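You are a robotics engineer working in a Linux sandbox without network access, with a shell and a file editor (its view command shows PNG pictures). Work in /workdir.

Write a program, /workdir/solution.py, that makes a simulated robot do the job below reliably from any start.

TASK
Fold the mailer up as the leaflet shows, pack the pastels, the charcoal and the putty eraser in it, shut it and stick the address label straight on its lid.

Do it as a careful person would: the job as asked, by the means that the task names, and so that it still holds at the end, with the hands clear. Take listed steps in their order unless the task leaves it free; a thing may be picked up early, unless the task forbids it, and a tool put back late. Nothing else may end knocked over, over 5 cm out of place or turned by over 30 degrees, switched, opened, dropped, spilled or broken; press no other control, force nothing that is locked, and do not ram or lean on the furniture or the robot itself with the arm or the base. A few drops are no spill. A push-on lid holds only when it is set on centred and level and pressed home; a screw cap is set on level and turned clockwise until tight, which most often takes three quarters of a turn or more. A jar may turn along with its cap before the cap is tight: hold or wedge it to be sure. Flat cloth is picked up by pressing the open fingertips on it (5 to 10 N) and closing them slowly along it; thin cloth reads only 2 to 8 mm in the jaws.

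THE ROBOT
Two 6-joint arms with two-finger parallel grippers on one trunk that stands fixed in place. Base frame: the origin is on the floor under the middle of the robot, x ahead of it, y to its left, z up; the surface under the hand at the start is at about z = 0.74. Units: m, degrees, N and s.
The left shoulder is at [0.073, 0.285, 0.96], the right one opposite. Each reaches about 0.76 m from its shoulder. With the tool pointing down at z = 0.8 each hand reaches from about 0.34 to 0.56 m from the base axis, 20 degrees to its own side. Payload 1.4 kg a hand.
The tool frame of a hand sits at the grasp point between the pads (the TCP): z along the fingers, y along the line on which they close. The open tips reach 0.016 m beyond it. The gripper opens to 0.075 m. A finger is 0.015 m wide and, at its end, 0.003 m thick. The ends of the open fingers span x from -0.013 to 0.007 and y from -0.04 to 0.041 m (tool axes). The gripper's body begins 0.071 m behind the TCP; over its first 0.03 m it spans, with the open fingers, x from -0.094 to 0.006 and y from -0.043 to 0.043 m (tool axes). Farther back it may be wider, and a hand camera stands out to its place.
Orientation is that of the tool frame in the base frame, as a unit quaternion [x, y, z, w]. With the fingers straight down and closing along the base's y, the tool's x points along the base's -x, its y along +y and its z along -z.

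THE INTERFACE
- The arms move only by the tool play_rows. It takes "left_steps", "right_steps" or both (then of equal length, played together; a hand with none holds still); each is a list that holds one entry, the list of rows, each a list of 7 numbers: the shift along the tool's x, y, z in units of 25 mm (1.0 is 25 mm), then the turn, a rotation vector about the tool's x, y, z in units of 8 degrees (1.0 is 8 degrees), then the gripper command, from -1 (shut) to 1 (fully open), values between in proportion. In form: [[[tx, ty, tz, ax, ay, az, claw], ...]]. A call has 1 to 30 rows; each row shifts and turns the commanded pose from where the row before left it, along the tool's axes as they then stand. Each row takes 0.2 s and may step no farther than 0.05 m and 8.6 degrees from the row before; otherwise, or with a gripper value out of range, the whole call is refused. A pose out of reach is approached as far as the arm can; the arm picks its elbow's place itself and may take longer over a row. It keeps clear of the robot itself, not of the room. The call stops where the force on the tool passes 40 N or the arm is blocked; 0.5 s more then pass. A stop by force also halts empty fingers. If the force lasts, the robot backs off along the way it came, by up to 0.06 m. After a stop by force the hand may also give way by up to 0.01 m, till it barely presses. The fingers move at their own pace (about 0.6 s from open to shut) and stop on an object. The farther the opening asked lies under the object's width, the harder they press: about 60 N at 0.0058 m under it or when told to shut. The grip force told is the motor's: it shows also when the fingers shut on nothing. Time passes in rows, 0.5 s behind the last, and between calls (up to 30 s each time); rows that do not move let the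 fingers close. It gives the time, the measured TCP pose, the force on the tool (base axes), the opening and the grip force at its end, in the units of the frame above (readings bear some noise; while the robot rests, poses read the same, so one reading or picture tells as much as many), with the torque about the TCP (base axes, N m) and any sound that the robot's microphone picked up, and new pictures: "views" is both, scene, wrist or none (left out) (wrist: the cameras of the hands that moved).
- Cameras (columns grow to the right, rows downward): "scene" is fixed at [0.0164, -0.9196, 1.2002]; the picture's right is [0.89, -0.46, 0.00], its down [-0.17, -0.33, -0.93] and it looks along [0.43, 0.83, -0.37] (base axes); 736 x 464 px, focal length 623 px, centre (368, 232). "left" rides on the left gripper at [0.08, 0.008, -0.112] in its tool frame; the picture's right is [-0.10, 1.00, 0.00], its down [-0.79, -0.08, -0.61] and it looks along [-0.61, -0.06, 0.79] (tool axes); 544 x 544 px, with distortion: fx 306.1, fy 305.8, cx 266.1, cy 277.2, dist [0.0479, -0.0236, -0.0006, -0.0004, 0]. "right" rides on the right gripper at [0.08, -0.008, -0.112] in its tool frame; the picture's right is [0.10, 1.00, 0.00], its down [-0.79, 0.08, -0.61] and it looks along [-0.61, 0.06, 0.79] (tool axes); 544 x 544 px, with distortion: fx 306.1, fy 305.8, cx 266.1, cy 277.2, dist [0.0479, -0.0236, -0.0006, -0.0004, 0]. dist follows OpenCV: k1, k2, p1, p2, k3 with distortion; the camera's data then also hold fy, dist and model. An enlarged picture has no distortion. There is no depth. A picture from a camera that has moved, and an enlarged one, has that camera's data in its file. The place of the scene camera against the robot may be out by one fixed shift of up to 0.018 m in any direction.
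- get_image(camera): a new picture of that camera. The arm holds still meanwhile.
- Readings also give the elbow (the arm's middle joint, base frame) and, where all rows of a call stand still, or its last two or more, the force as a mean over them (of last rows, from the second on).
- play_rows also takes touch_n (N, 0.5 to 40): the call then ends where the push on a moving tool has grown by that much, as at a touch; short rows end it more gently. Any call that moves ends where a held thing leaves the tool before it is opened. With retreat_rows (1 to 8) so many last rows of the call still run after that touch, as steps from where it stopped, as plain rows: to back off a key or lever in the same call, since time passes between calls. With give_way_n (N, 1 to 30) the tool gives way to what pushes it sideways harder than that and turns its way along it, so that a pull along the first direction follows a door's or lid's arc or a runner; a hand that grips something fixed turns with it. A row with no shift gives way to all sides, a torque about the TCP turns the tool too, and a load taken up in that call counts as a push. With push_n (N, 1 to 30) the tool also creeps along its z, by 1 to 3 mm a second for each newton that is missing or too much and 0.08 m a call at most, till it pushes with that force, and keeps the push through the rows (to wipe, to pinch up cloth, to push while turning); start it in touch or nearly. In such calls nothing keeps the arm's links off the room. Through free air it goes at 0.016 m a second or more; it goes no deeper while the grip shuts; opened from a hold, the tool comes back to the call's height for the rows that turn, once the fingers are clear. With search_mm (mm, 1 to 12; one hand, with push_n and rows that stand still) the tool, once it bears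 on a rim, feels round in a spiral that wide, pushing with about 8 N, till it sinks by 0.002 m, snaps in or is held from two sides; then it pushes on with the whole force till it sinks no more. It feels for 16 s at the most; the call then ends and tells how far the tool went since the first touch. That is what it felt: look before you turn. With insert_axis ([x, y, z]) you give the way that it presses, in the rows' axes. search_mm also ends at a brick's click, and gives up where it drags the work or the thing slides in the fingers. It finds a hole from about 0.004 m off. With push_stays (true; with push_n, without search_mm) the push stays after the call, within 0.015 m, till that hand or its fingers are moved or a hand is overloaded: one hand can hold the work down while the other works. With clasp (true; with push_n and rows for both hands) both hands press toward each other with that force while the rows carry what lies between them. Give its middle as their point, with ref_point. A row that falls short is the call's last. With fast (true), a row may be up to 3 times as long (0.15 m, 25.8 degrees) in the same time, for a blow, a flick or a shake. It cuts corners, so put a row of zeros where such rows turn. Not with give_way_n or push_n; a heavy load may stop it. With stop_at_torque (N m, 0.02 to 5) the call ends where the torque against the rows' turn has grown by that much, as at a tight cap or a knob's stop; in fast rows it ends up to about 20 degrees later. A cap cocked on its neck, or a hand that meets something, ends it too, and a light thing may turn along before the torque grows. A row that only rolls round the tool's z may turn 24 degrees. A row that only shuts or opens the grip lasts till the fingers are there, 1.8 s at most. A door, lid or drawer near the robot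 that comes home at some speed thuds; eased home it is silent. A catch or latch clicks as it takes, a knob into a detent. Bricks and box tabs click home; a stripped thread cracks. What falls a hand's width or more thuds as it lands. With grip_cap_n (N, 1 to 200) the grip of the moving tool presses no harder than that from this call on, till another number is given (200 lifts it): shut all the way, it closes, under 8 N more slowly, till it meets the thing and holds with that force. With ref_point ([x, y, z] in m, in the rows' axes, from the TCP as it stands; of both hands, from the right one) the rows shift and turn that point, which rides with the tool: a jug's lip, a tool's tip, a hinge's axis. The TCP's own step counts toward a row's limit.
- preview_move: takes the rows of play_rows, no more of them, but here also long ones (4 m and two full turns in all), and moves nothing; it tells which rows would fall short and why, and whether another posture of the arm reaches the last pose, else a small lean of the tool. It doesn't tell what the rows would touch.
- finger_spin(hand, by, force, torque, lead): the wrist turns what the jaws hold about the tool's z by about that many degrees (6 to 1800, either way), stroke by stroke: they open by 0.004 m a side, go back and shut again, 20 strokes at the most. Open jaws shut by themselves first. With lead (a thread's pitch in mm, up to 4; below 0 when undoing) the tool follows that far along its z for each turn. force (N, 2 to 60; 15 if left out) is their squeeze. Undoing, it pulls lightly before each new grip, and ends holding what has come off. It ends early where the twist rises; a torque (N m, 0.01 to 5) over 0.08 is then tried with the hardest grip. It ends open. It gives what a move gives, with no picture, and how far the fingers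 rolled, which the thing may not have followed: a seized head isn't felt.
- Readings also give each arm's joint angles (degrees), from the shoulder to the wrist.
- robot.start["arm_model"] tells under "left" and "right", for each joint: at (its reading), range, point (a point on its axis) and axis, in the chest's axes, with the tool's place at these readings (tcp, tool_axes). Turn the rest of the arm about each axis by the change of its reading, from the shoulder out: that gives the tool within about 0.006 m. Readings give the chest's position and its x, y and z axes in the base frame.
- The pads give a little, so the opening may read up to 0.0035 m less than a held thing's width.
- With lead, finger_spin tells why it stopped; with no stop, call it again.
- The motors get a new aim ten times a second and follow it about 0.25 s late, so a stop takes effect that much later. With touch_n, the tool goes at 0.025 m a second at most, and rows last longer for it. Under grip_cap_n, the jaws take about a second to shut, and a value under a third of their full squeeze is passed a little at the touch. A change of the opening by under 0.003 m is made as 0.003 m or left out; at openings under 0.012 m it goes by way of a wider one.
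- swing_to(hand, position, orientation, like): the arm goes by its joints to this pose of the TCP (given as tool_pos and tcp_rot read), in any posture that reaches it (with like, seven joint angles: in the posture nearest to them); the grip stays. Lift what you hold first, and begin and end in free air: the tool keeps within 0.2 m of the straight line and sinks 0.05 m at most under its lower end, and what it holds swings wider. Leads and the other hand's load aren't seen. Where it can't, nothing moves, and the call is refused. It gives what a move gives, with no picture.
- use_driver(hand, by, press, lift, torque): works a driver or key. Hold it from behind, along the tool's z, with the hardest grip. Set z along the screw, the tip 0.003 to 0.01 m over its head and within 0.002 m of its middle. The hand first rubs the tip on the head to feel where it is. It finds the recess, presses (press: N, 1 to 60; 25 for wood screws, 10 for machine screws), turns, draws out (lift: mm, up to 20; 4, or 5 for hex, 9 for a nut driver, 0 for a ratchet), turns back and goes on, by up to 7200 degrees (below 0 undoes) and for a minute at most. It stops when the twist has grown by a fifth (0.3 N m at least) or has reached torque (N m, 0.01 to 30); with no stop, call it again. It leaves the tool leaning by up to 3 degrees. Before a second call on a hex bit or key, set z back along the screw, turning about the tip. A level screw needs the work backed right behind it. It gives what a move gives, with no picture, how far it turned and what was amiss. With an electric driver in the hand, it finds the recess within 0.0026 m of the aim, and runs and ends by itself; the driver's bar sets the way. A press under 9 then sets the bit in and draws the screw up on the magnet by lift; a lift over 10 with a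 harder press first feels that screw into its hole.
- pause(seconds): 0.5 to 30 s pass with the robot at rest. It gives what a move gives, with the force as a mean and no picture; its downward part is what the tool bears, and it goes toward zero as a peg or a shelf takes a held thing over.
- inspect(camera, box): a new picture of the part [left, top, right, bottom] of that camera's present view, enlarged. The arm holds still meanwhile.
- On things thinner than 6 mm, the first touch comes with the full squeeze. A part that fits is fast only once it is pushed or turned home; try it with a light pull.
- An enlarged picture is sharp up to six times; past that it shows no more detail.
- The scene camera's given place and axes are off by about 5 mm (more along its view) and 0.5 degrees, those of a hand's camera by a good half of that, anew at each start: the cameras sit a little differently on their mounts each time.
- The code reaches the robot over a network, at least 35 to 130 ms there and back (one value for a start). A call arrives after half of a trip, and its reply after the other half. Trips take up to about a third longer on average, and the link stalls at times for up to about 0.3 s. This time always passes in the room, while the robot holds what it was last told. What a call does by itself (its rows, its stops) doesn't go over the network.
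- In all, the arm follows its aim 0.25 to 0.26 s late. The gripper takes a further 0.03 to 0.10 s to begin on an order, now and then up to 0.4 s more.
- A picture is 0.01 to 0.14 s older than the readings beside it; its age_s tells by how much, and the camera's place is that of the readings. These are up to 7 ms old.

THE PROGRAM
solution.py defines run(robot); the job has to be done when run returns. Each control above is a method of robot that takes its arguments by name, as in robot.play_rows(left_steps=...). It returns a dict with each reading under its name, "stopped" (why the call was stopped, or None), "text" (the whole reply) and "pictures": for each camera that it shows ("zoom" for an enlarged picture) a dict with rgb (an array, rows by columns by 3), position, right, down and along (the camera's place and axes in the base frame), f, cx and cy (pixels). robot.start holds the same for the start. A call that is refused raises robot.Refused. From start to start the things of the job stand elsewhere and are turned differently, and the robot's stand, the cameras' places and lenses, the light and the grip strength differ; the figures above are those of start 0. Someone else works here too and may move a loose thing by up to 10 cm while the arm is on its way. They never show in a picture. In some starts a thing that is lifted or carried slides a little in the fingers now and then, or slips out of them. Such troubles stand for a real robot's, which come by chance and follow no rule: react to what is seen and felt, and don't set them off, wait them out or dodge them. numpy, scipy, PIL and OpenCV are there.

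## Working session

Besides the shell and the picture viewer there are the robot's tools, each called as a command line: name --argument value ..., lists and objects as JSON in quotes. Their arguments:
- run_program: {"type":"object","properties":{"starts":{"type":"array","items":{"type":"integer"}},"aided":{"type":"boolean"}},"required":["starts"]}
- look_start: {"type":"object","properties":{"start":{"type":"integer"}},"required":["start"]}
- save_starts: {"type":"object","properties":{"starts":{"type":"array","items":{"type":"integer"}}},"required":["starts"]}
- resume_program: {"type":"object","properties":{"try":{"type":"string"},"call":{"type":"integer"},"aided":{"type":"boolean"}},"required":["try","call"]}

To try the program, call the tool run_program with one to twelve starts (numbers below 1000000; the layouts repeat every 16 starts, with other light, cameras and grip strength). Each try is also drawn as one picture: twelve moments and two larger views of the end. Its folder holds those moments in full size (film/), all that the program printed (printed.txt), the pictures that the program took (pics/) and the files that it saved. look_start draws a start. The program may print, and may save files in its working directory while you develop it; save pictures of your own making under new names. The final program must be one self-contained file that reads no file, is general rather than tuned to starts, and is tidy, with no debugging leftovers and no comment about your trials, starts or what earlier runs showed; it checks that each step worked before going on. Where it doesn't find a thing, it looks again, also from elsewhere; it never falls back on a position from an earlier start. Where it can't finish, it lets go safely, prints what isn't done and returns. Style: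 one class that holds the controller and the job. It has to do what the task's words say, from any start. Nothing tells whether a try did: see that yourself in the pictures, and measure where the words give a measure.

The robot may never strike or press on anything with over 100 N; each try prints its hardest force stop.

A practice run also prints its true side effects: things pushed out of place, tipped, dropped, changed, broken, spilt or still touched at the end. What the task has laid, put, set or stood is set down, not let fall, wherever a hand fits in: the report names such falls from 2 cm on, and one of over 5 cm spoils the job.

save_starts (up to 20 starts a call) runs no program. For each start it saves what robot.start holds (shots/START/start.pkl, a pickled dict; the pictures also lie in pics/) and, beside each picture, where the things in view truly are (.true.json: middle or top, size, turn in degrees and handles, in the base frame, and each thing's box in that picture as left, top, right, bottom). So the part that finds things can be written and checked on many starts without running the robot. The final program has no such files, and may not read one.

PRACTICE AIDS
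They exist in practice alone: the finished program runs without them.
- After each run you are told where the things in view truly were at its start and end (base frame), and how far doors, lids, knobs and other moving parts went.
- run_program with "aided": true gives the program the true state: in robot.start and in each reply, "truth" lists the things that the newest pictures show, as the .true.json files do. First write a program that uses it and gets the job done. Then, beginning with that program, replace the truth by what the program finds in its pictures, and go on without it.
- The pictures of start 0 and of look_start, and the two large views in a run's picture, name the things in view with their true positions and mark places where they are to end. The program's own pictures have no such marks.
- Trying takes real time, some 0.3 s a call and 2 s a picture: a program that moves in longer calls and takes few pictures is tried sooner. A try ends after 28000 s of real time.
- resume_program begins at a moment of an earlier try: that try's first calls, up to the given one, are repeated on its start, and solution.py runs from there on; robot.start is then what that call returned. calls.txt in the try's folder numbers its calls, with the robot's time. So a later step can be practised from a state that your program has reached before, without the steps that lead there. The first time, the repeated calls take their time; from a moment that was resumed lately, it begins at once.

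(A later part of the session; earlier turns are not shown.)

View /workdir/runs/137_start191/film.png

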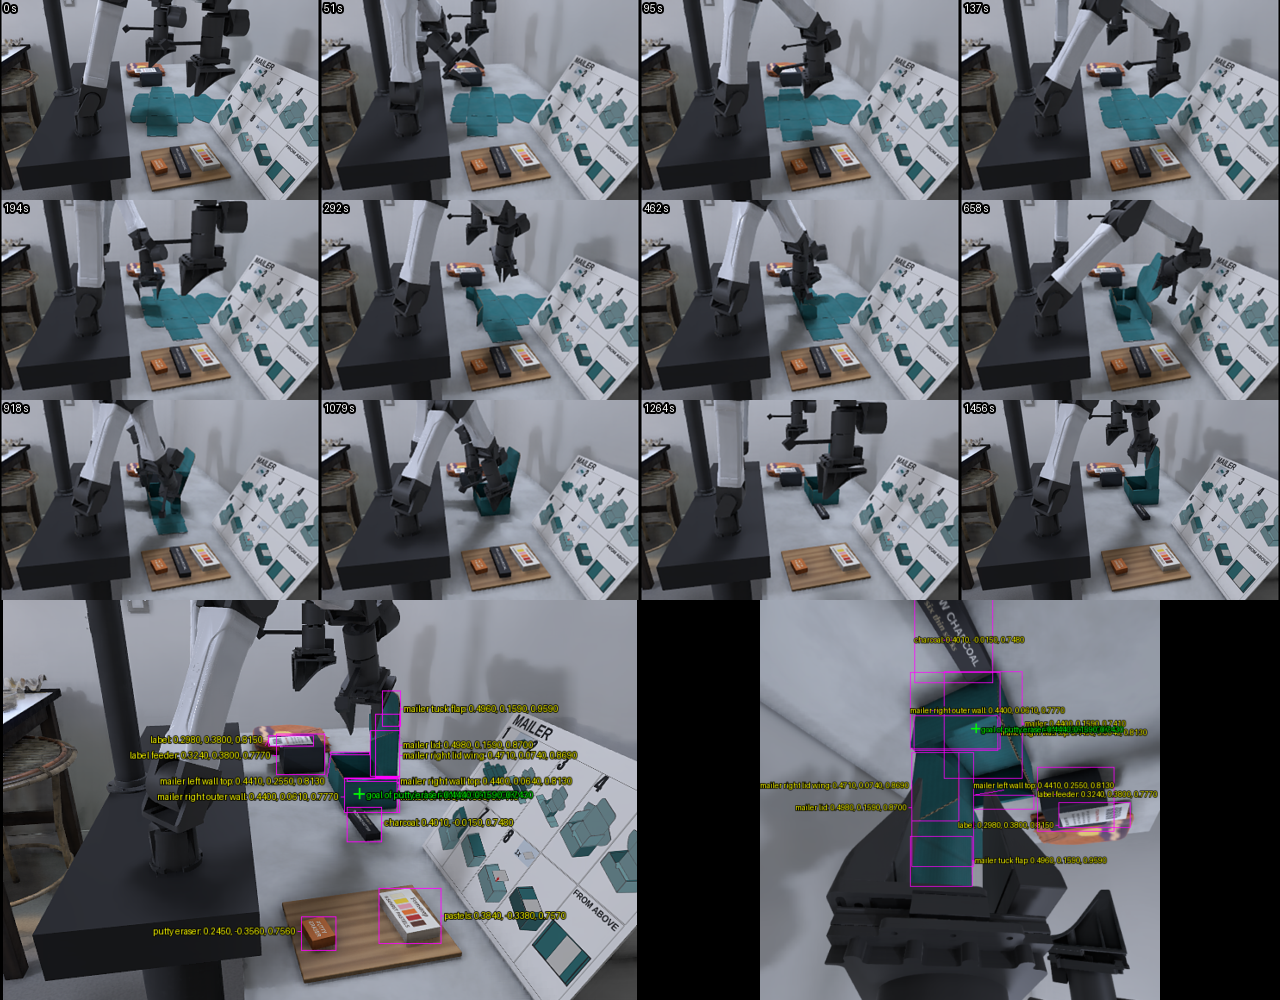

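```bash
cd /workdir; cat dev/fold.py
```

```text
    # ------------------------------------------------------------ ways to handle card

    def crease(self, name, **angles):
        """A crease's frame (mm) in the mailer's: x along it, y toward its flap when flat, z to the inner side."""
        panel = PANELS[name]
        frame = panel_poses({**self.angles, **angles})[panel.parent] @ pose(
            panel.pivot, np.column_stack([panel.axis, np.cross(UP, panel.axis), UP]))
        return pose(frame[:3, 3] / MM, frame[:3, :3])

    def hover(self, h, point, R, height=110, **options):
        self.glide({h: self.at((point[0], point[1], height), R)}, **options)

    def hold(self, h, point, R, force=22, height=110):
        """Pins the mailer to the table with the shut fingertips."""
        self.hover(h, point, R, height, jaws=0)
        self.move({h: self.at((*point, 10), R)}, rest=1)
        self.move({h: [self.at((*point, 2), R), self.pressing(h, (*point, 3), R, (0, 0, -force))]}, speed=0.04)
        self.pin = np.array([*point, 3.0])
        self.note(h, 'hold')

    def lift_off(self, *hands, height=110):
        """Takes the load off the hands, then lifts them straight up."""
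        rests = {h: self.hand(h) for h in hands}
        self.move({h: [shifted(T, (0, 0, 5 * MM)), shifted(T, (0, 0, TABLE + height * MM - apply(T, POINT)[2]))]
                   for h, T in rests.items()})

    def toward_pin(self, point, force, most=0.6):
        """The force, with its level part turned toward the finger that holds the mailer so that this won't spin."""
        level, way = force * (1, 1, 0), unit((self.pin - point) * (1, 1, 0))
        side = np.cross(UP, level)
        return force + side * np.clip(way @ side / max(way @ level, 1e-6), -most, most)

    def drag(self, goal, across, level):
        """Slides the mailer to `goal` under a fingertip of each hand, `across` from its middle and at that `level` (mm)."""
        ahead = {h: 350 + level - apply(self.mailer, (s * across * MM, 0, 0))[0] / MM for h, s in SIDE.items()}
        spots = {h: np.array([s * across, np.clip(ahead[h], -40, max(40, ahead[h] - level - 55)), level]) for h, s in SIDE.items()}
        R = {h: ry(SIDE[h] * 10) @ rx(5) @ down(-90) for h in HANDS}
        self.glide({h: self.at(spots[h] + (0, 0, 100 - level / 2), R[h]) for h in HANDS}, jaws=0, rest=2)
        self.locate("right")
        self.move({h: self.at(spots[h] + (0, 0, 7), R[h]) for h in HANDS}, rest=1)
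        self.move({h: [self.pressing(h, spots[h], R[h], -force * UP) for force in (4, 14)] for h in HANDS}, speed=0.04)
        start, paths, touch = self.mailer, {h: [] for h in HANDS}, {h: self.tip(h) * MM for h in HANDS}
        for u in np.linspace(0, 1, 6):
            self.mailer = blend(start, goal, u)
            for h in HANDS:
                way = (apply(goal, touch[h]) - apply(start, touch[h])) @ self.mailer[:3, :3]
                pull = 7 * way / max(np.linalg.norm(way), 10 * MM)
                paths[h].append(self.pressing(h, touch[h] / MM, R[h], pull - 15 * UP))
        self.mailer = start
        self.move(paths, speed=0.08, rest=1)
        self.mailer = goal
        for _ in range(5):
            miss = {h: (apply(goal, touch[h]) - apply(self.hand(h), POINT)) * (1, 1, 0) for h in HANDS}
            if max(map(np.linalg.norm, miss.values())) < 3 * MM:
                break
            self.move({h: shifted(self.goal[h], miss[h]) for h in HANDS}, speed=0.05)
        self.lift_off(*HANDS, height=110 + level / 2)

    def at_home(self, within):
        miss = inv(self.home) @ self.mailer
        return np.linalg.norm(miss[:2, 3]) < within * MM and abs(yaw_of(miss)) < within / 2.8

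    def slide_home(self, across, level, within):
        for _ in range(4):
            if self.at_home(within):
                return
            self.drag(self.home, across, level)
            self.park("left")
            self.side_view("right")
        require(self.at_home(1.5 * within), "the mailer won't slide to its working place")

    def pry(self, h, name, along, edge, upright, rise, slack=2.5, press=28):
        """Lifts a flat flap with one hand: a fingertip pins the card at the crease, the other squeezes the flap's
        cut edge, and the hand rolls about the first."""
        C, gap = self.crease(name), min(edge + 6, 74)
        axis, out = C[:3, 0], C[:3, 1]
        side = np.sign(upright[:, 1] @ out)
        corner = -0.007 * np.sign(upright[2, 0]) * (abs(upright[2, 0]) > 0.1)
        outer, R = np.array([corner, side * gap / 2 * MM, TIP]), turn(axis, -2.4) @ upright
        middle, foot, doubt = outer * (1, 0, 1), apply(C, (along, edge + slack, -1.5)), {}

        def rolled(angle):
            return self.pressing(h, pin, turn(axis, angle) @ R, -press * UP, inner, crease_moment(name, angle) * axis)

        self.glide({h: self.at(foot + 100 * UP, rx(15) @ R, outer)}, jaws=gap)
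        for bias in (1.2, 1.2, 1.5, 0.9, 1.2, 1.5):
            self.move({h: self.at(foot + 30 * UP, R, outer)}, jaws=gap, rest=2)
            self.locate(h, **doubt)
            if self.angles[name] > 9:
                return
            over, doubt = self.at(foot + 7 * UP, R, outer), {name: (0, 30)}
            self.move({h: over}, speed=0.08, rest=1)
            self.settle(h, over, local=outer)
            spot = apply(inv(self.mailer) @ self.goal[h], middle) / MM * (1, 1, 0) - 1.5 * UP
            self.move({h: self.at(spot, R, middle)}, speed=0.03)
            self.note(h, 'touch', outer)
            spot = spot + max(self.force(h)[2] - 15, 0) / 4 * UP
            self.move({h: [self.pressing(h, spot, R, (3 - press) * UP, middle, moment * axis) for moment in (0.3, bias)]},
                      speed=0.03, rest=1)
            self.note(h, 'down', outer)
            self.move({h: shifted(self.goal[h], np.clip(self.force(h)[2] - press, -6, 4) / 2 * MM * UP)})
            self.jaws(h, gap - 20, grip_cap_n=9, rest=6)
            inner = np.array([corner, -side * self.gap(h) / 2, TIP])
            pin, spare = self.tip(h, inner) * (1, 1, 0) + 3 * UP, self.gap(h) / MM - edge
            self.note(h, 'pinned', inner)
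            if spare > -5:
                flex = self.goal[h][:3, 3] - rolled(0)[:3, 3]
                for angles, squeeze in (((2, 4, 8), 9), (np.linspace(8, rise, 13), 13)):
                    self.turning({h: [shifted(rolled(angle), flex * (1 - angle / rise)) for angle in angles]},
                                 [{name: angle} for angle in angles], speed=0.06, rest=1, grip_cap_n=squeeze)
                    self.note(h, 'pried' if squeeze > 9 else 'lifted', inner)
                if self.gap(h) > (edge - 9) * MM:
                    self.dwell(h, 'held', 8)
                    self.angles[name] = 15
                    return
            self.angles[name] = 0
            self.withdraw(h, opening=gap, by=25)
            foot = foot + out * (2.5 if edge + spare < gap - 16 else min(spare + 1.5, 0))
        raise Unfinished(f"the {name} flap can't be lifted")

    def hook(self, h, name, along, edge, upright, end, depth=12):
        """Hooks the shut fingers behind the edge of a flap that stands a little up, and pulls it up to `end`."""
        C, begin = self.crease(name), self.angles[name]
        axis, out = C[:3, 0], C[:3, 1]

        def behind(angle, off=0.0):
            roll = turn(axis, np.interp(angle, (10, 40, 100), (0, 3, 55)))
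            point = apply(C @ pose(R=rx(angle)), (along, edge, -1.5)) + roll @ ((3.5 + off) * out - depth * UP)
            return point + UP * max(0, 3 - point[2]), roll @ upright

        point, R = behind(begin, 2)
        self.hover(h, point, R, height=60 + 2.5 * point[2], jaws=0)
        self.move({h: self.at(point + 35 * UP, R)}, rest=2)
        self.locate(h, **{name: (0, begin + 25)})
        begin = self.angles[name]
        point, R = behind(begin, 2)
        self.move({h: self.at(point + 20 * UP, R)}, rest=1)
        self.settle(h, self.at(point + 20 * UP, R))
        self.move({h: self.at(point, R)}, speed=0.05, rest=1)
        self.note(h, 'behind')
        angles, path = np.linspace(begin, end, 11), []
        for angle in angles:
            point, R = behind(angle)
            pull = max(crease_moment(name, angle, begin) / (edge * MM), 2)
            force = C[:3, :3] @ rx(angle) @ (0, -pull * np.interp(angle, (70, 100), (1, 2)), pull)
            path.append(self.pressing(h, point, R, self.toward_pin(point, force, np.interp(angle, (70, 100), (0.6, 0)))))
        self.turning({h: path}, [{name: angle} for angle in angles], speed=0.06)
        for _ in range(3):
            miss = (self.tip(h) - point) @ out + 4
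            self.note(h, 'hooked %.0f' % miss)
            if miss < 3:
                break
            self.move({h: shifted(self.goal[h], self.mailer[:3, :3] @ out * -min(1.5 * miss, 12) * MM)}, speed=0.05, rest=1)
        lag = np.linalg.norm(apply(self.goal[h], POINT) - apply(self.hand(h), POINT))
        require(lag > 12 * MM, f"the fingers have slipped off the {name} wall")

    def turning(self, paths, states, **options):
        """Moves the hands while the creases pass through these states."""
        self.move(paths, **options)
        self.angles.update(states[-1])

    def withdraw(self, h, opening, by):
        """Unloads a hand, opens it and draws it back along its fingers."""
        T = self.hand(h)
        self.move({h: [T @ pose((0, 0, -2 * MM))] * 4}, jaws=[self.opening[h]] * 3 + [opening], speed=0.1, rest=2)
        self.move({h: T @ pose((0, 0, -by * MM))}, grip_cap_n=200)

    def fold(self, h, name, along, edge, upright, end, leans=(0, 20)):
        """Gets under a flap that stands a little up and carries it round to the angle `end`."""
        C = self.crease(name)
        out = C[:3, 1]
        self.hover(h, apply(C, (along, edge + 10, 0)), turn(C[:3, 0], -leans[0]) @ upright, jaws=0, rest=2)
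        self.locate(h, **{name: (0, 100)})
        begin = self.angles[name]
        path, angles = [], np.linspace(begin, end, int((end - begin) / 9) + 2)
        for angle in angles:
            flap = C @ pose(R=rx(angle))
            R = turn(C[:3, 0], -np.interp(angle, (begin, 70), leans)) @ upright
            slant, depth = np.radians(max(80 - angle, 0)), min(14.0, edge * np.radians(angle) - 6.7)
            point = apply(flap, (along, edge - depth * np.cos(slant), -3.5 - depth * np.sin(slant)))
            force = flap[:3, :3] @ (0, -2, crease_moment(name, angle, begin) / ((edge - depth / 2) * MM))
            path.append(self.pressing(h, point, R, self.toward_pin(point, force)))
            if angle == begin:
                self.move({h: self.at(point + 13 * out + 20 * UP, R)})
                self.move({h: self.at(point + 11 * out, R)}, speed=0.05)
        self.turning({h: path}, [{name: angle} for angle in angles], speed=0.08)
        self.dwell(h, 'folded')
        back = [apply(C @ pose(R=rx(angle)), (along, reach, -3.5)) for angle, reach in
                ((end - 20, edge - depth + 3), (end - 45, edge), (end - 65, edge + 25))]
        self.turning({h: [self.at(point, R) for point in back]},
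                     [{name: angle} for angle in (end - 20, end - 45, 0.6 * end)], speed=0.1)
        self.note(h, 'let go')

    def dwell(self, h, tag, seconds=20):
        loads = {g: self.force(g)[2] for g in HANDS}
        self.take(self.robot.pause(seconds=seconds))
        self.note(h, tag)
        if any(load - self.force(g)[2] > 14 for g, load in loads.items()):
            self.adrift.update(HANDS)
            self.resync()
            raise Unfinished("an arm has given up its press")

    def held(self, grip, **angles):
        """The hand's pose in the mailer's frame (mm) when it has `grip` and the creases stand at `angles`."""
        T = panel_poses({**self.angles, **angles})[grip.panel] @ grip.pose
        return T[:3, 3] / MM, T[:3, :3]

    def pinch(self, h, grip, opening=45, **angles):
        """Comes down along a flap and takes it by its faces, which sets its crease to `angles`."""
        now, (point, R) = self.held(grip)[0], self.held(grip, **angles)
        self.glide({h: self.at(now - 100 * R[:, 2], R)}, jaws=opening, grip_cap_n=200)
        self.move({h: self.at(now, R)}, rest=1)
        self.holding[h] = grip.panel
        self.turning({h: [self.at(point, R)]}, [angles], jaws=0, speed=0.04, rest=3)
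        self.note(h, 'pinched')
        require(MM < self.gap(h) < 9 * MM, f"the fingers have missed the {grip.panel} panel")

    def against(self, name, angle, spot, R, off=0.0):
        """Where the shut fingertips are when they lie against a flap's outer face at `spot` of the flat blank."""
        P = panel_poses({**self.angles, name: angle})[name]
        ribs = RIBS @ R.T @ P[:3, :3] + np.array([*spot, 0]) * MM
        over = inside(PANELS[name].shape, ribs[:, :2])
        return apply(P, (spot[0] * MM, spot[1] * MM, -ribs[over, 2].max() - off * MM)) / MM, P[:3, 2]

    def push_round(self, h, name, spot, turned, end, way_in):
        """Pushes a flap that stands in the air round its crease and holds it there till the fold has set."""
        rest = self.angles[name]
        radius = np.linalg.norm(np.cross(np.array([*spot, 1.5]) * MM - PANELS[name].pivot, PANELS[name].axis))
        start = self.against(name, rest, spot, turned(rest), off=15)[0]
        self.glide({h: self.at(start + way_in, turned(rest))}, jaws=0)
        self.move({h: self.at(start, turned(rest))}, rest=1)
        self.note(h, 'behind')
        angles, path = np.linspace(rest, end, int((end - rest) / 10) + 2), []
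        for angle in angles:
            point, normal = self.against(name, angle, spot, turned(angle))
            path.append(self.pressing(h, point, turned(angle), normal * crease_moment(name, min(angle - rest, 50)) / radius))
        self.turning({h: path}, [{name: angle} for angle in angles], speed=0.08)
        for _ in range(3):
            miss = (point - self.tip(h)) @ normal
            self.note(h, 'miss %.0f' % miss)
            if miss < 2:
                break
            self.move({h: shifted(self.goal[h], self.mailer[:3, :3] @ normal * min(1.5 * miss, 12) * MM)}, speed=0.05)
        self.dwell(h, 'bent')
        angles = np.linspace(end, 0.6 * end - 15, 6)[1:]
        self.turning({h: [self.at(self.against(name, angle, spot, turned(angle))[0], turned(angle)) for angle in angles]},
                     [{name: max(angle, 0.6 * end)} for angle in angles])
        self.move({h: shifted(self.goal[h] @ pose((0, 0, -35 * MM)), 25 * MM * UP)})
        self.note(h, 'let go')

    def pinch_front(self, h, angle, lean=25):
        s = SIDE[h]
        self.clamping = grip_on("front", (s * 45, -105), (-s * np.tan(np.radians(lean)), 1), (s, 0))
        self.pinch(h, self.clamping, front=angle)

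    def clamp(self, h, lean=25, front=89):
        """Holds the mailer by its front wall, slides it to its working place and presses it to the table."""
        upright = 89 if self.locked else 92
        if self.holding.get(h) != "front":
< truncated lines 262-263 >
...ch_front(h, upright, lean)
        elif self.at_home(10) and h not in self.adrift:
            return
        self.carrier, grip = None, self.clamping
        self.mailer = self.home
        self.move({h: self.at(*self.held(grip, front=upright))}, speed=0.06, rest=1)
        self.settle(h, self.goal[h], within=3 * MM)
        self.turning({h: [self.pressing(h, *self.held(grip, front=front), -18 * UP)]}, [{"front": front}], speed=0.04)
        self.attach(h)
        self.pin = self.held(grip)[0]
        self.note(h, 'clamped')

    def release(self, *hands):
        """Has these hands let go of the front wall or the lid and stand back."""
        for h in hands:
            panel = self.holding.pop(h, None)
            if self.carrier and self.carrier[0] == h:
                self.carrier = None
            if panel == "lid":
                T, way = self.hand(h), (self.mailer[:3, 0] * SIDE[h] * 95 + 35 * UP) * MM
                upright = pose(T[:3, 3], self.at(*self.held(LID_GRIP[h], back=88, lid=-8))[:3, :3])
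                self.move({h: T}, jaws=75, rest=3)
                self.move({h: shifted(upright, way)})
            elif panel:
                self.withdraw(h, opening=35, by=60 if panel == "front" else 75)
            self.park(h)

    def leave(self, h, height=150):
        self.lift_off(h, height=height)
        self.park(h)

    # ------------------------------------------------------------ the steps

    def square_up(self):
        """Lays the blank square between the label feeder and the goods; one whose lid would catch on the leaflet is
        turned short of it first."""
        if self.label is None:
            self.find_label()
        if apply(self.mailer, WING_CORNER)[1] < self.label[1, 3] - 0.497:
            self.work_at(min(0.37, self.label[0, 3] - 0.02))
            self.slide_home(130, 3, within=10)
        self.work_at(0.37)
        self.slide_home(130, 3, within=7)

    def work_at(self, x, aside=0.0, yaw=-90):
        y = self.label[1, 3] - 0.35
        self.home = flat_pose(min(x, self.label[0, 3] + 0.08), np.clip(y + aside, min(y, -0.09), max(y, 0.13)), yaw)

    def front_wall(self, h):
        g, s = OTHER[h], SIDE[h]
        if self.angles["front"] < 9:
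            if not self.at_home(10):
                self.square_up()
            self.park(g)
            self.pry(h, "front", -s * 40, 70.3, ry(s * 25) @ down(90 - 90 * s), 39, slack=0.5)
            self.withdraw(h, opening=75, by=25)
            self.glide({h: self.at((s * 60, -90, 130), down(90 - 90 * s))}, rest=2)
            self.locate(h, front=(0, 40))
            self.park(h)
            require(self.angles["front"] > 8, "the front wall has fallen flat again")
        self.hold(g, (-s * 42, 24), rx(5) @ ry(-s * 38) @ down(90 + 90 * s), height=110)
        self.fold(h, "front", -s * 32, 70.3, ry(s * 30) @ down(90 - 90 * s), 156)
        self.leave(h, 130)
        self.lift_off(g, height=130)
        self.angles.update(fearL=-26, fearR=-26)
        self.side_view(g, front=(0, 125))
        require(self.angles["front"] > 72, "the front wall doesn't stand")

    def fold_ear(self, h, name, spot, turned, way_in, look):
        """Bends an ear so far that it springs back to nearly square."""
        look(h, **{name: (-50, 110 if self.angles[name] > 20 else 25)})
        for end in (142, 149):
            if self.angles[name] < 81.5:
                self.push_round(h, name, spot, turned, end if self.angles[name] > 66 else 142, way_in)
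                self.lift_off(h, height=120)
                look(h, **{name: (-50, 120)})
        require(self.angles[name] > 72, "an ear isn't folded in")

    def front_ear(self, h):
        s = SIDE[h]

        def turned(angle):
            swing, out, forward = (np.interp(angle, (-30, 10, 40, 120), k)
                                   for k in ((64, 42, 35, 35), (28, 32, 35, 35), (3, 10, 8, 0)))
            return rx(forward) @ ry(s * out) @ down(-90 + s * swing)

        self.work_at(0.405)
        self.clamp(OTHER[h], front=87)
        self.fold_ear(h, "fear" + h[0].upper(), (s * 135, -85), turned, (s * 40, 0, 60), self.side_view)

    def back_wall(self, h):
        """One hand pulls the wall upright by its ear; the other then takes the lid by a wing and bends the wall over."""
        g, s = OTHER[h], SIDE[h]
        self.work_at(0.37)
        if self.angles["back"] < 74:
            if self.holding.get(g) != "front":
                self.level_floor(h)
            self.clamp(g, front=92)
            self.park(h)
            if self.angles["back"] < 9:
                self.pry(h, "back", s * 108, 67.6, down(90 - 90 * s), 38)
                self.withdraw(h, opening=75, by=32)
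            self.hook(h, "back", s * 116, 67, ry(s * 25) @ down(90 - 90 * s), 104)
            self.angles["back"] = 98
            taken = any(self.tried(self.catch_lid, g) for _ in range(2))
            eased = {h: self.hand(h) @ pose((0, 0, -3 * MM))}
            self.move({**eased, g: self.propping(g, 98, 0, 50, 12)} if taken else eased, speed=0.05)
            self.move({h: self.goal[h] @ pose((0, 0, -40 * MM))})
            self.leave(h, 170)
            require(taken, "the lid can't be caught")
        else:
            self.take_lid(g)
        self.note(g, 'has it')
        states = np.linspace((98, 0), (140, -34), 6)[1:]
        self.turning({g: [self.propping(g, a, b, 0.55 * a, 14) for a, b in states]},
                     [{"back": a, "lid": b} for a, b in states], speed=0.06)
        self.dwell(g, 'bent')
        states = np.linspace((140, -34), (92, -24), 6)[1:]
        self.turning({g: [self.propping(g, a, b, 82, 12) for a, b in states]},
                     [{"back": a, "lid": b} for a, b in states], speed=0.06, rest=2)
        self.note(g, 'propped')
        self.attach(g)

    def level_floor(self, h):
        """Presses the floor to the table, as a blank with a bent back crease may rock over onto its lid."""
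        self.release(*HANDS)
        self.hold(h, (0, 5), rx(5) @ down(-90), force=5, height=125)
        self.leave(h)
        self.side_view(OTHER[h], back=(0, 85))

    def catch_lid(self, h):
        self.release(h)
        self.tried(self.side_view, h, back=(60, 115), lid=(-15, 15))
        self.pinch(h, LID_GRIP[h], 75)

    def take_lid(self, h):
        if self.holding.get(h) != "lid":
            self.release(*HANDS)
            self.pinch(h, LID_GRIP[h], 75, back=88, lid=-8)
        elif h not in self.adrift:
            return
        self.carrier = None
        self.turning({h: [self.propping(h, 92, -24, 82, 12)]}, [{"back": 92, "lid": -24}], speed=0.05)
        self.attach(h)

    def propping(self, h, back, lid, rest, weight):
        """The pose in which a hand that pinches the lid holds the back wall at an angle and presses it to the table."""
        point, R = self.held(LID_GRIP[h], back=back, lid=lid)
        wall, hinge = crease_moment("back", back, rest), crease_moment("lid", lid)
        arm = rx(back) @ (0, 0.0711, 0)
        force = np.array([0, (-weight * arm[1] - wall + hinge) / arm[2], -weight])
        moment = np.array([hinge, 0, 0]) - np.cross(point * MM - arm - (point[0] * MM, 0.059, 0), force)
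        return self.pressing(h, point, R, force, moment=moment)

    def prop(self, h):
        """Holds the mailer by its lid, with the back wall upright, and slides it to its working place."""
        self.take_lid(h)
        self.side_view(OTHER[h], back=(50, 115), lid=(-40, 30))
        if not self.at_home(8):
            self.carrier = None
            self.move({h: self.propping(h, 90, -24, 86, 2)}, speed=0.05, rest=1)
            self.mailer = self.home
            self.move({h: self.propping(h, 90, -24, 86, 2)}, speed=0.04, rest=1)
            self.settle(h, self.at(*self.held(LID_GRIP[h], back=90, lid=-24)), within=4 * MM, tries=2)
            self.note(h, 'slid home')
            self.turning({h: [self.propping(h, 92, -24, 82, 12)]}, [{"back": 92, "lid": -24}], speed=0.05, rest=1)
            self.attach(h)
            self.note(h, 'rehomed')

    def true_up(self, h, **doubt):
        """Looks at the back wall, which the other hand holds, and has that hand set it upright."""
        g = OTHER[h]
        for gain in (1, 1, 0.7, 0.5, 0.5, 0):
            self.side_view(h, back=(50, 115), lid=(-40, 30), **doubt)
            require(self.angles["back"] > 72, "the back wall has fallen back")
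            miss = self.angles["back"] - (88.5 if self.angles["bear" + h[0].upper()] > 66 else 87)
            if abs(miss) < 2.5 or not gain:
                return
            self.carrier = None
            self.move({g: shifted(self.goal[g], self.mailer[:3, 1] * gain * np.clip(miss, -12, 12) * MM)}, speed=0.04)
            self.attach(g)

    def back_ear(self, h, look):
        s = SIDE[h]

        def turned(angle):
            swing, out, forward = (np.interp(angle, (-15, 25, 70, 120), k)
                                   for k in ((-20, -5, 30, 55), (52, 56, 45, 45), (-8, 18, 32, 24)))
            return rx(forward) @ ry(s * out) @ down(-90 + s * swing)

        self.fold_ear(h, "bear" + h[0].upper(), (s * 134, 97), turned, (s * 42, 7, 32), look)

    def beside(self, h, x, z, lean, push=0, lift=0, deep=False):
        """A pose over a side; in a `deep` one the whole inner wall fits between the fingers."""
        s, (y, R) = SIDE[h], (-22, rx(-10) @ OVER_SIDE) if deep else (-8, OVER_SIDE)
        return self.pressing(h, (s * x, y, z), ry(s * lean) @ R, np.array([s * push, 0, lift]))

    def trace(self, h, way, deep=False, **options):
        names = [part + h[0].upper() for part in ("outer", "top", "inner")]
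        self.turning({h: [self.beside(h, *row[:3], *row[4:6], deep) for row in way]},
                     [dict(zip(names, row[6:])) for row in way], jaws=[row[3] for row in way], **options)

    def raise_side(self, h):
        """Pries the side's end up, gets a finger behind it and swings the whole side up."""
        name = "inner" + h[0].upper()
        if self.angles[name] < 9:
            self.pry(h, name, 8 * SIDE[h], 68, OVER_SIDE, 42, slack=3.5)
            self.withdraw(h, opening=75, by=12)
        self.glide({h: self.beside(h, 225, 100, 0)}, jaws=72, grip_cap_n=200, rest=2)
        self.locate(h, **{name: (0, 40)})
        require(self.angles[name] > 8, "the inner wall has fallen flat again")
        start = self.beside(h, *RAISING[0, :3])
        self.move({h: shifted(start, 30 * MM * UP)})
        self.move({h: start}, speed=0.06, rest=1)
        self.settle(h, start, within=1.5 * MM, tries=2)
        self.note(h, 'behind')
        self.trace(h, RAISING[1:], speed=0.06)
        self.note(h, 'raised')

    def crease_side(self, h):
        """Pinches the side down to the crease at its top and bends it there, so that it will fold at both creases."""
        self.glide({h: self.beside(h, *RAISING[-1, :3], deep=True)})
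        self.trace(h, CREASING[:1], deep=True, speed=0.08, rest=1)
        self.note(h, 'inserted')
        self.settle(h, self.goal[h], within=2 * MM, tries=1)
        self.jaws(h, 0, rest=4)
        self.note(h, 'pinched')
        require(MM < self.gap(h) < 9 * MM, f"the fingers have missed the {h} side")
        self.trace(h, CREASING[1:], deep=True, speed=0.06)
        self.note(h, 'creased')

    def roll_side(self, h):
        """One finger rolls the inner wall over the ears while the other backs the outer wall; both then squeeze it home."""
        self.glide({h: self.beside(h, *ROLLING[0, :3])}, jaws=60, grip_cap_n=200)
        self.trace(h, ROLLING[1:], speed=0.045, rest=3)
        self.note(h, 'forked')
        lag = np.clip(self.tip(h)[2] - ROLLING[-1, 1], 0, 7)
        for level in (15 - lag, 9 - lag):
            self.trace(h, [(87, level, *ROLLING[-1, 2:])], speed=0.045, rest=1)
            self.trace(h, [(95, level, 0, 0, 0, 0, 90, 80, 100)], rest=5)
            self.note(h, 'squeezed')
            if self.gap(h) < 13 * MM:
                break
        self.jaws(h, 0, grip_cap_n=14, rest=2)
        for forces in (10, 18), (22, 27):
            self.trace(h, [(95, 12, 0, 0, 0, -force, 90, 85, 95) for force in forces], speed=0.03, rest=1)
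            self.note(h, 'slid')
            if self.clicks:
                break
        self.withdraw(h, opening=30, by=90)

    def side_wall(self, h):
        outer, top, inner = (self.angles[part + h[0].upper()] for part in ("outer", "top", "inner"))
        self.park(h)
        if outer < 15:
            self.raise_side(h)
            self.crease_side(h)
        elif top + inner < 45:
            self.glide({h: self.beside(h, 215, 135, 33)}, jaws=60, grip_cap_n=200)
            self.crease_side(h)
        self.roll_side(h)

    def press_side(self, h):
        s, names = SIDE[h], [part + h[0].upper() for part in ("outer", "top", "inner")]
        R = rx(8) @ down(90 - 90 * s)
        self.glide({h: self.at((s * 95, 0, 100), R)}, jaws=0)
        self.move({h: self.at((s * 95, 0, 81), R)}, rest=1)
        self.turning({h: [self.pressing(h, (s * 94, 0, 74), R, -force * UP) for force in (5, 28)]},
                     [dict(zip(names, (90, 88, 92)))] * 2, speed=0.03, rest=1)
        self.note(h, 'pressed')
        self.lift_off(h, height=130)

    def side(self, h):
        """Folds a back ear in and rolls that side over its ears, while the other hand holds the mailer."""
        g, tag = OTHER[h], h[0].upper()
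        if self.locked:
            self.work_at(min(0.37, self.label[0, 3] + 0.04), SIDE[h] * 0.04, -94 if h == "right" else -90)
            self.clamp(g, front=86)
        else:
            if self.angles["back"] < 74 and self.angles["bear" + tag] < 45:
                self.back_wall(h)
            self.prop(g)
        look = self.side_view if self.locked else self.true_up
        if self.angles["bear" + tag] < 66 or self.angles["inner" + tag] < 9:
            self.back_ear(h, look)
        else:
            look(h)
        if self.locked:
            self.work_at(0.37, SIDE[h] * 0.04)
            self.clamp(g, front=86)
        else:
            if self.angles["front"] < 87:
                self.pinch_front(h, 91)
                self.release(h)
                look(h)
            self.move({g: shifted(self.goal[g], -4 * MM * UP)})
        self.clicks = 0
        self.side_wall(h)
        if self.locked:
            self.release(g)
        for _ in range(2):
            self.press_side(h)
            if self.clicks:
                break
        else:
            self.angles.update({"top" + tag: 35, "inner" + tag: 70})
            self.side_view(h, **{"outer" + tag: (0, 95)})
            require(self.angles["outer" + tag] > 80, f"the {h} side's tabs haven't clicked home")
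        self.lock(front=89.4, back=89.5, **{part + tag: angle for part, angle in SIDE_HOME.items()})
        self.park(h)
        self.release(g)
        self.side_view(h, lid=(-40, 30))

    def lock(self, **angles):
        self.angles.update(angles)
        self.locked.update(angles)
```

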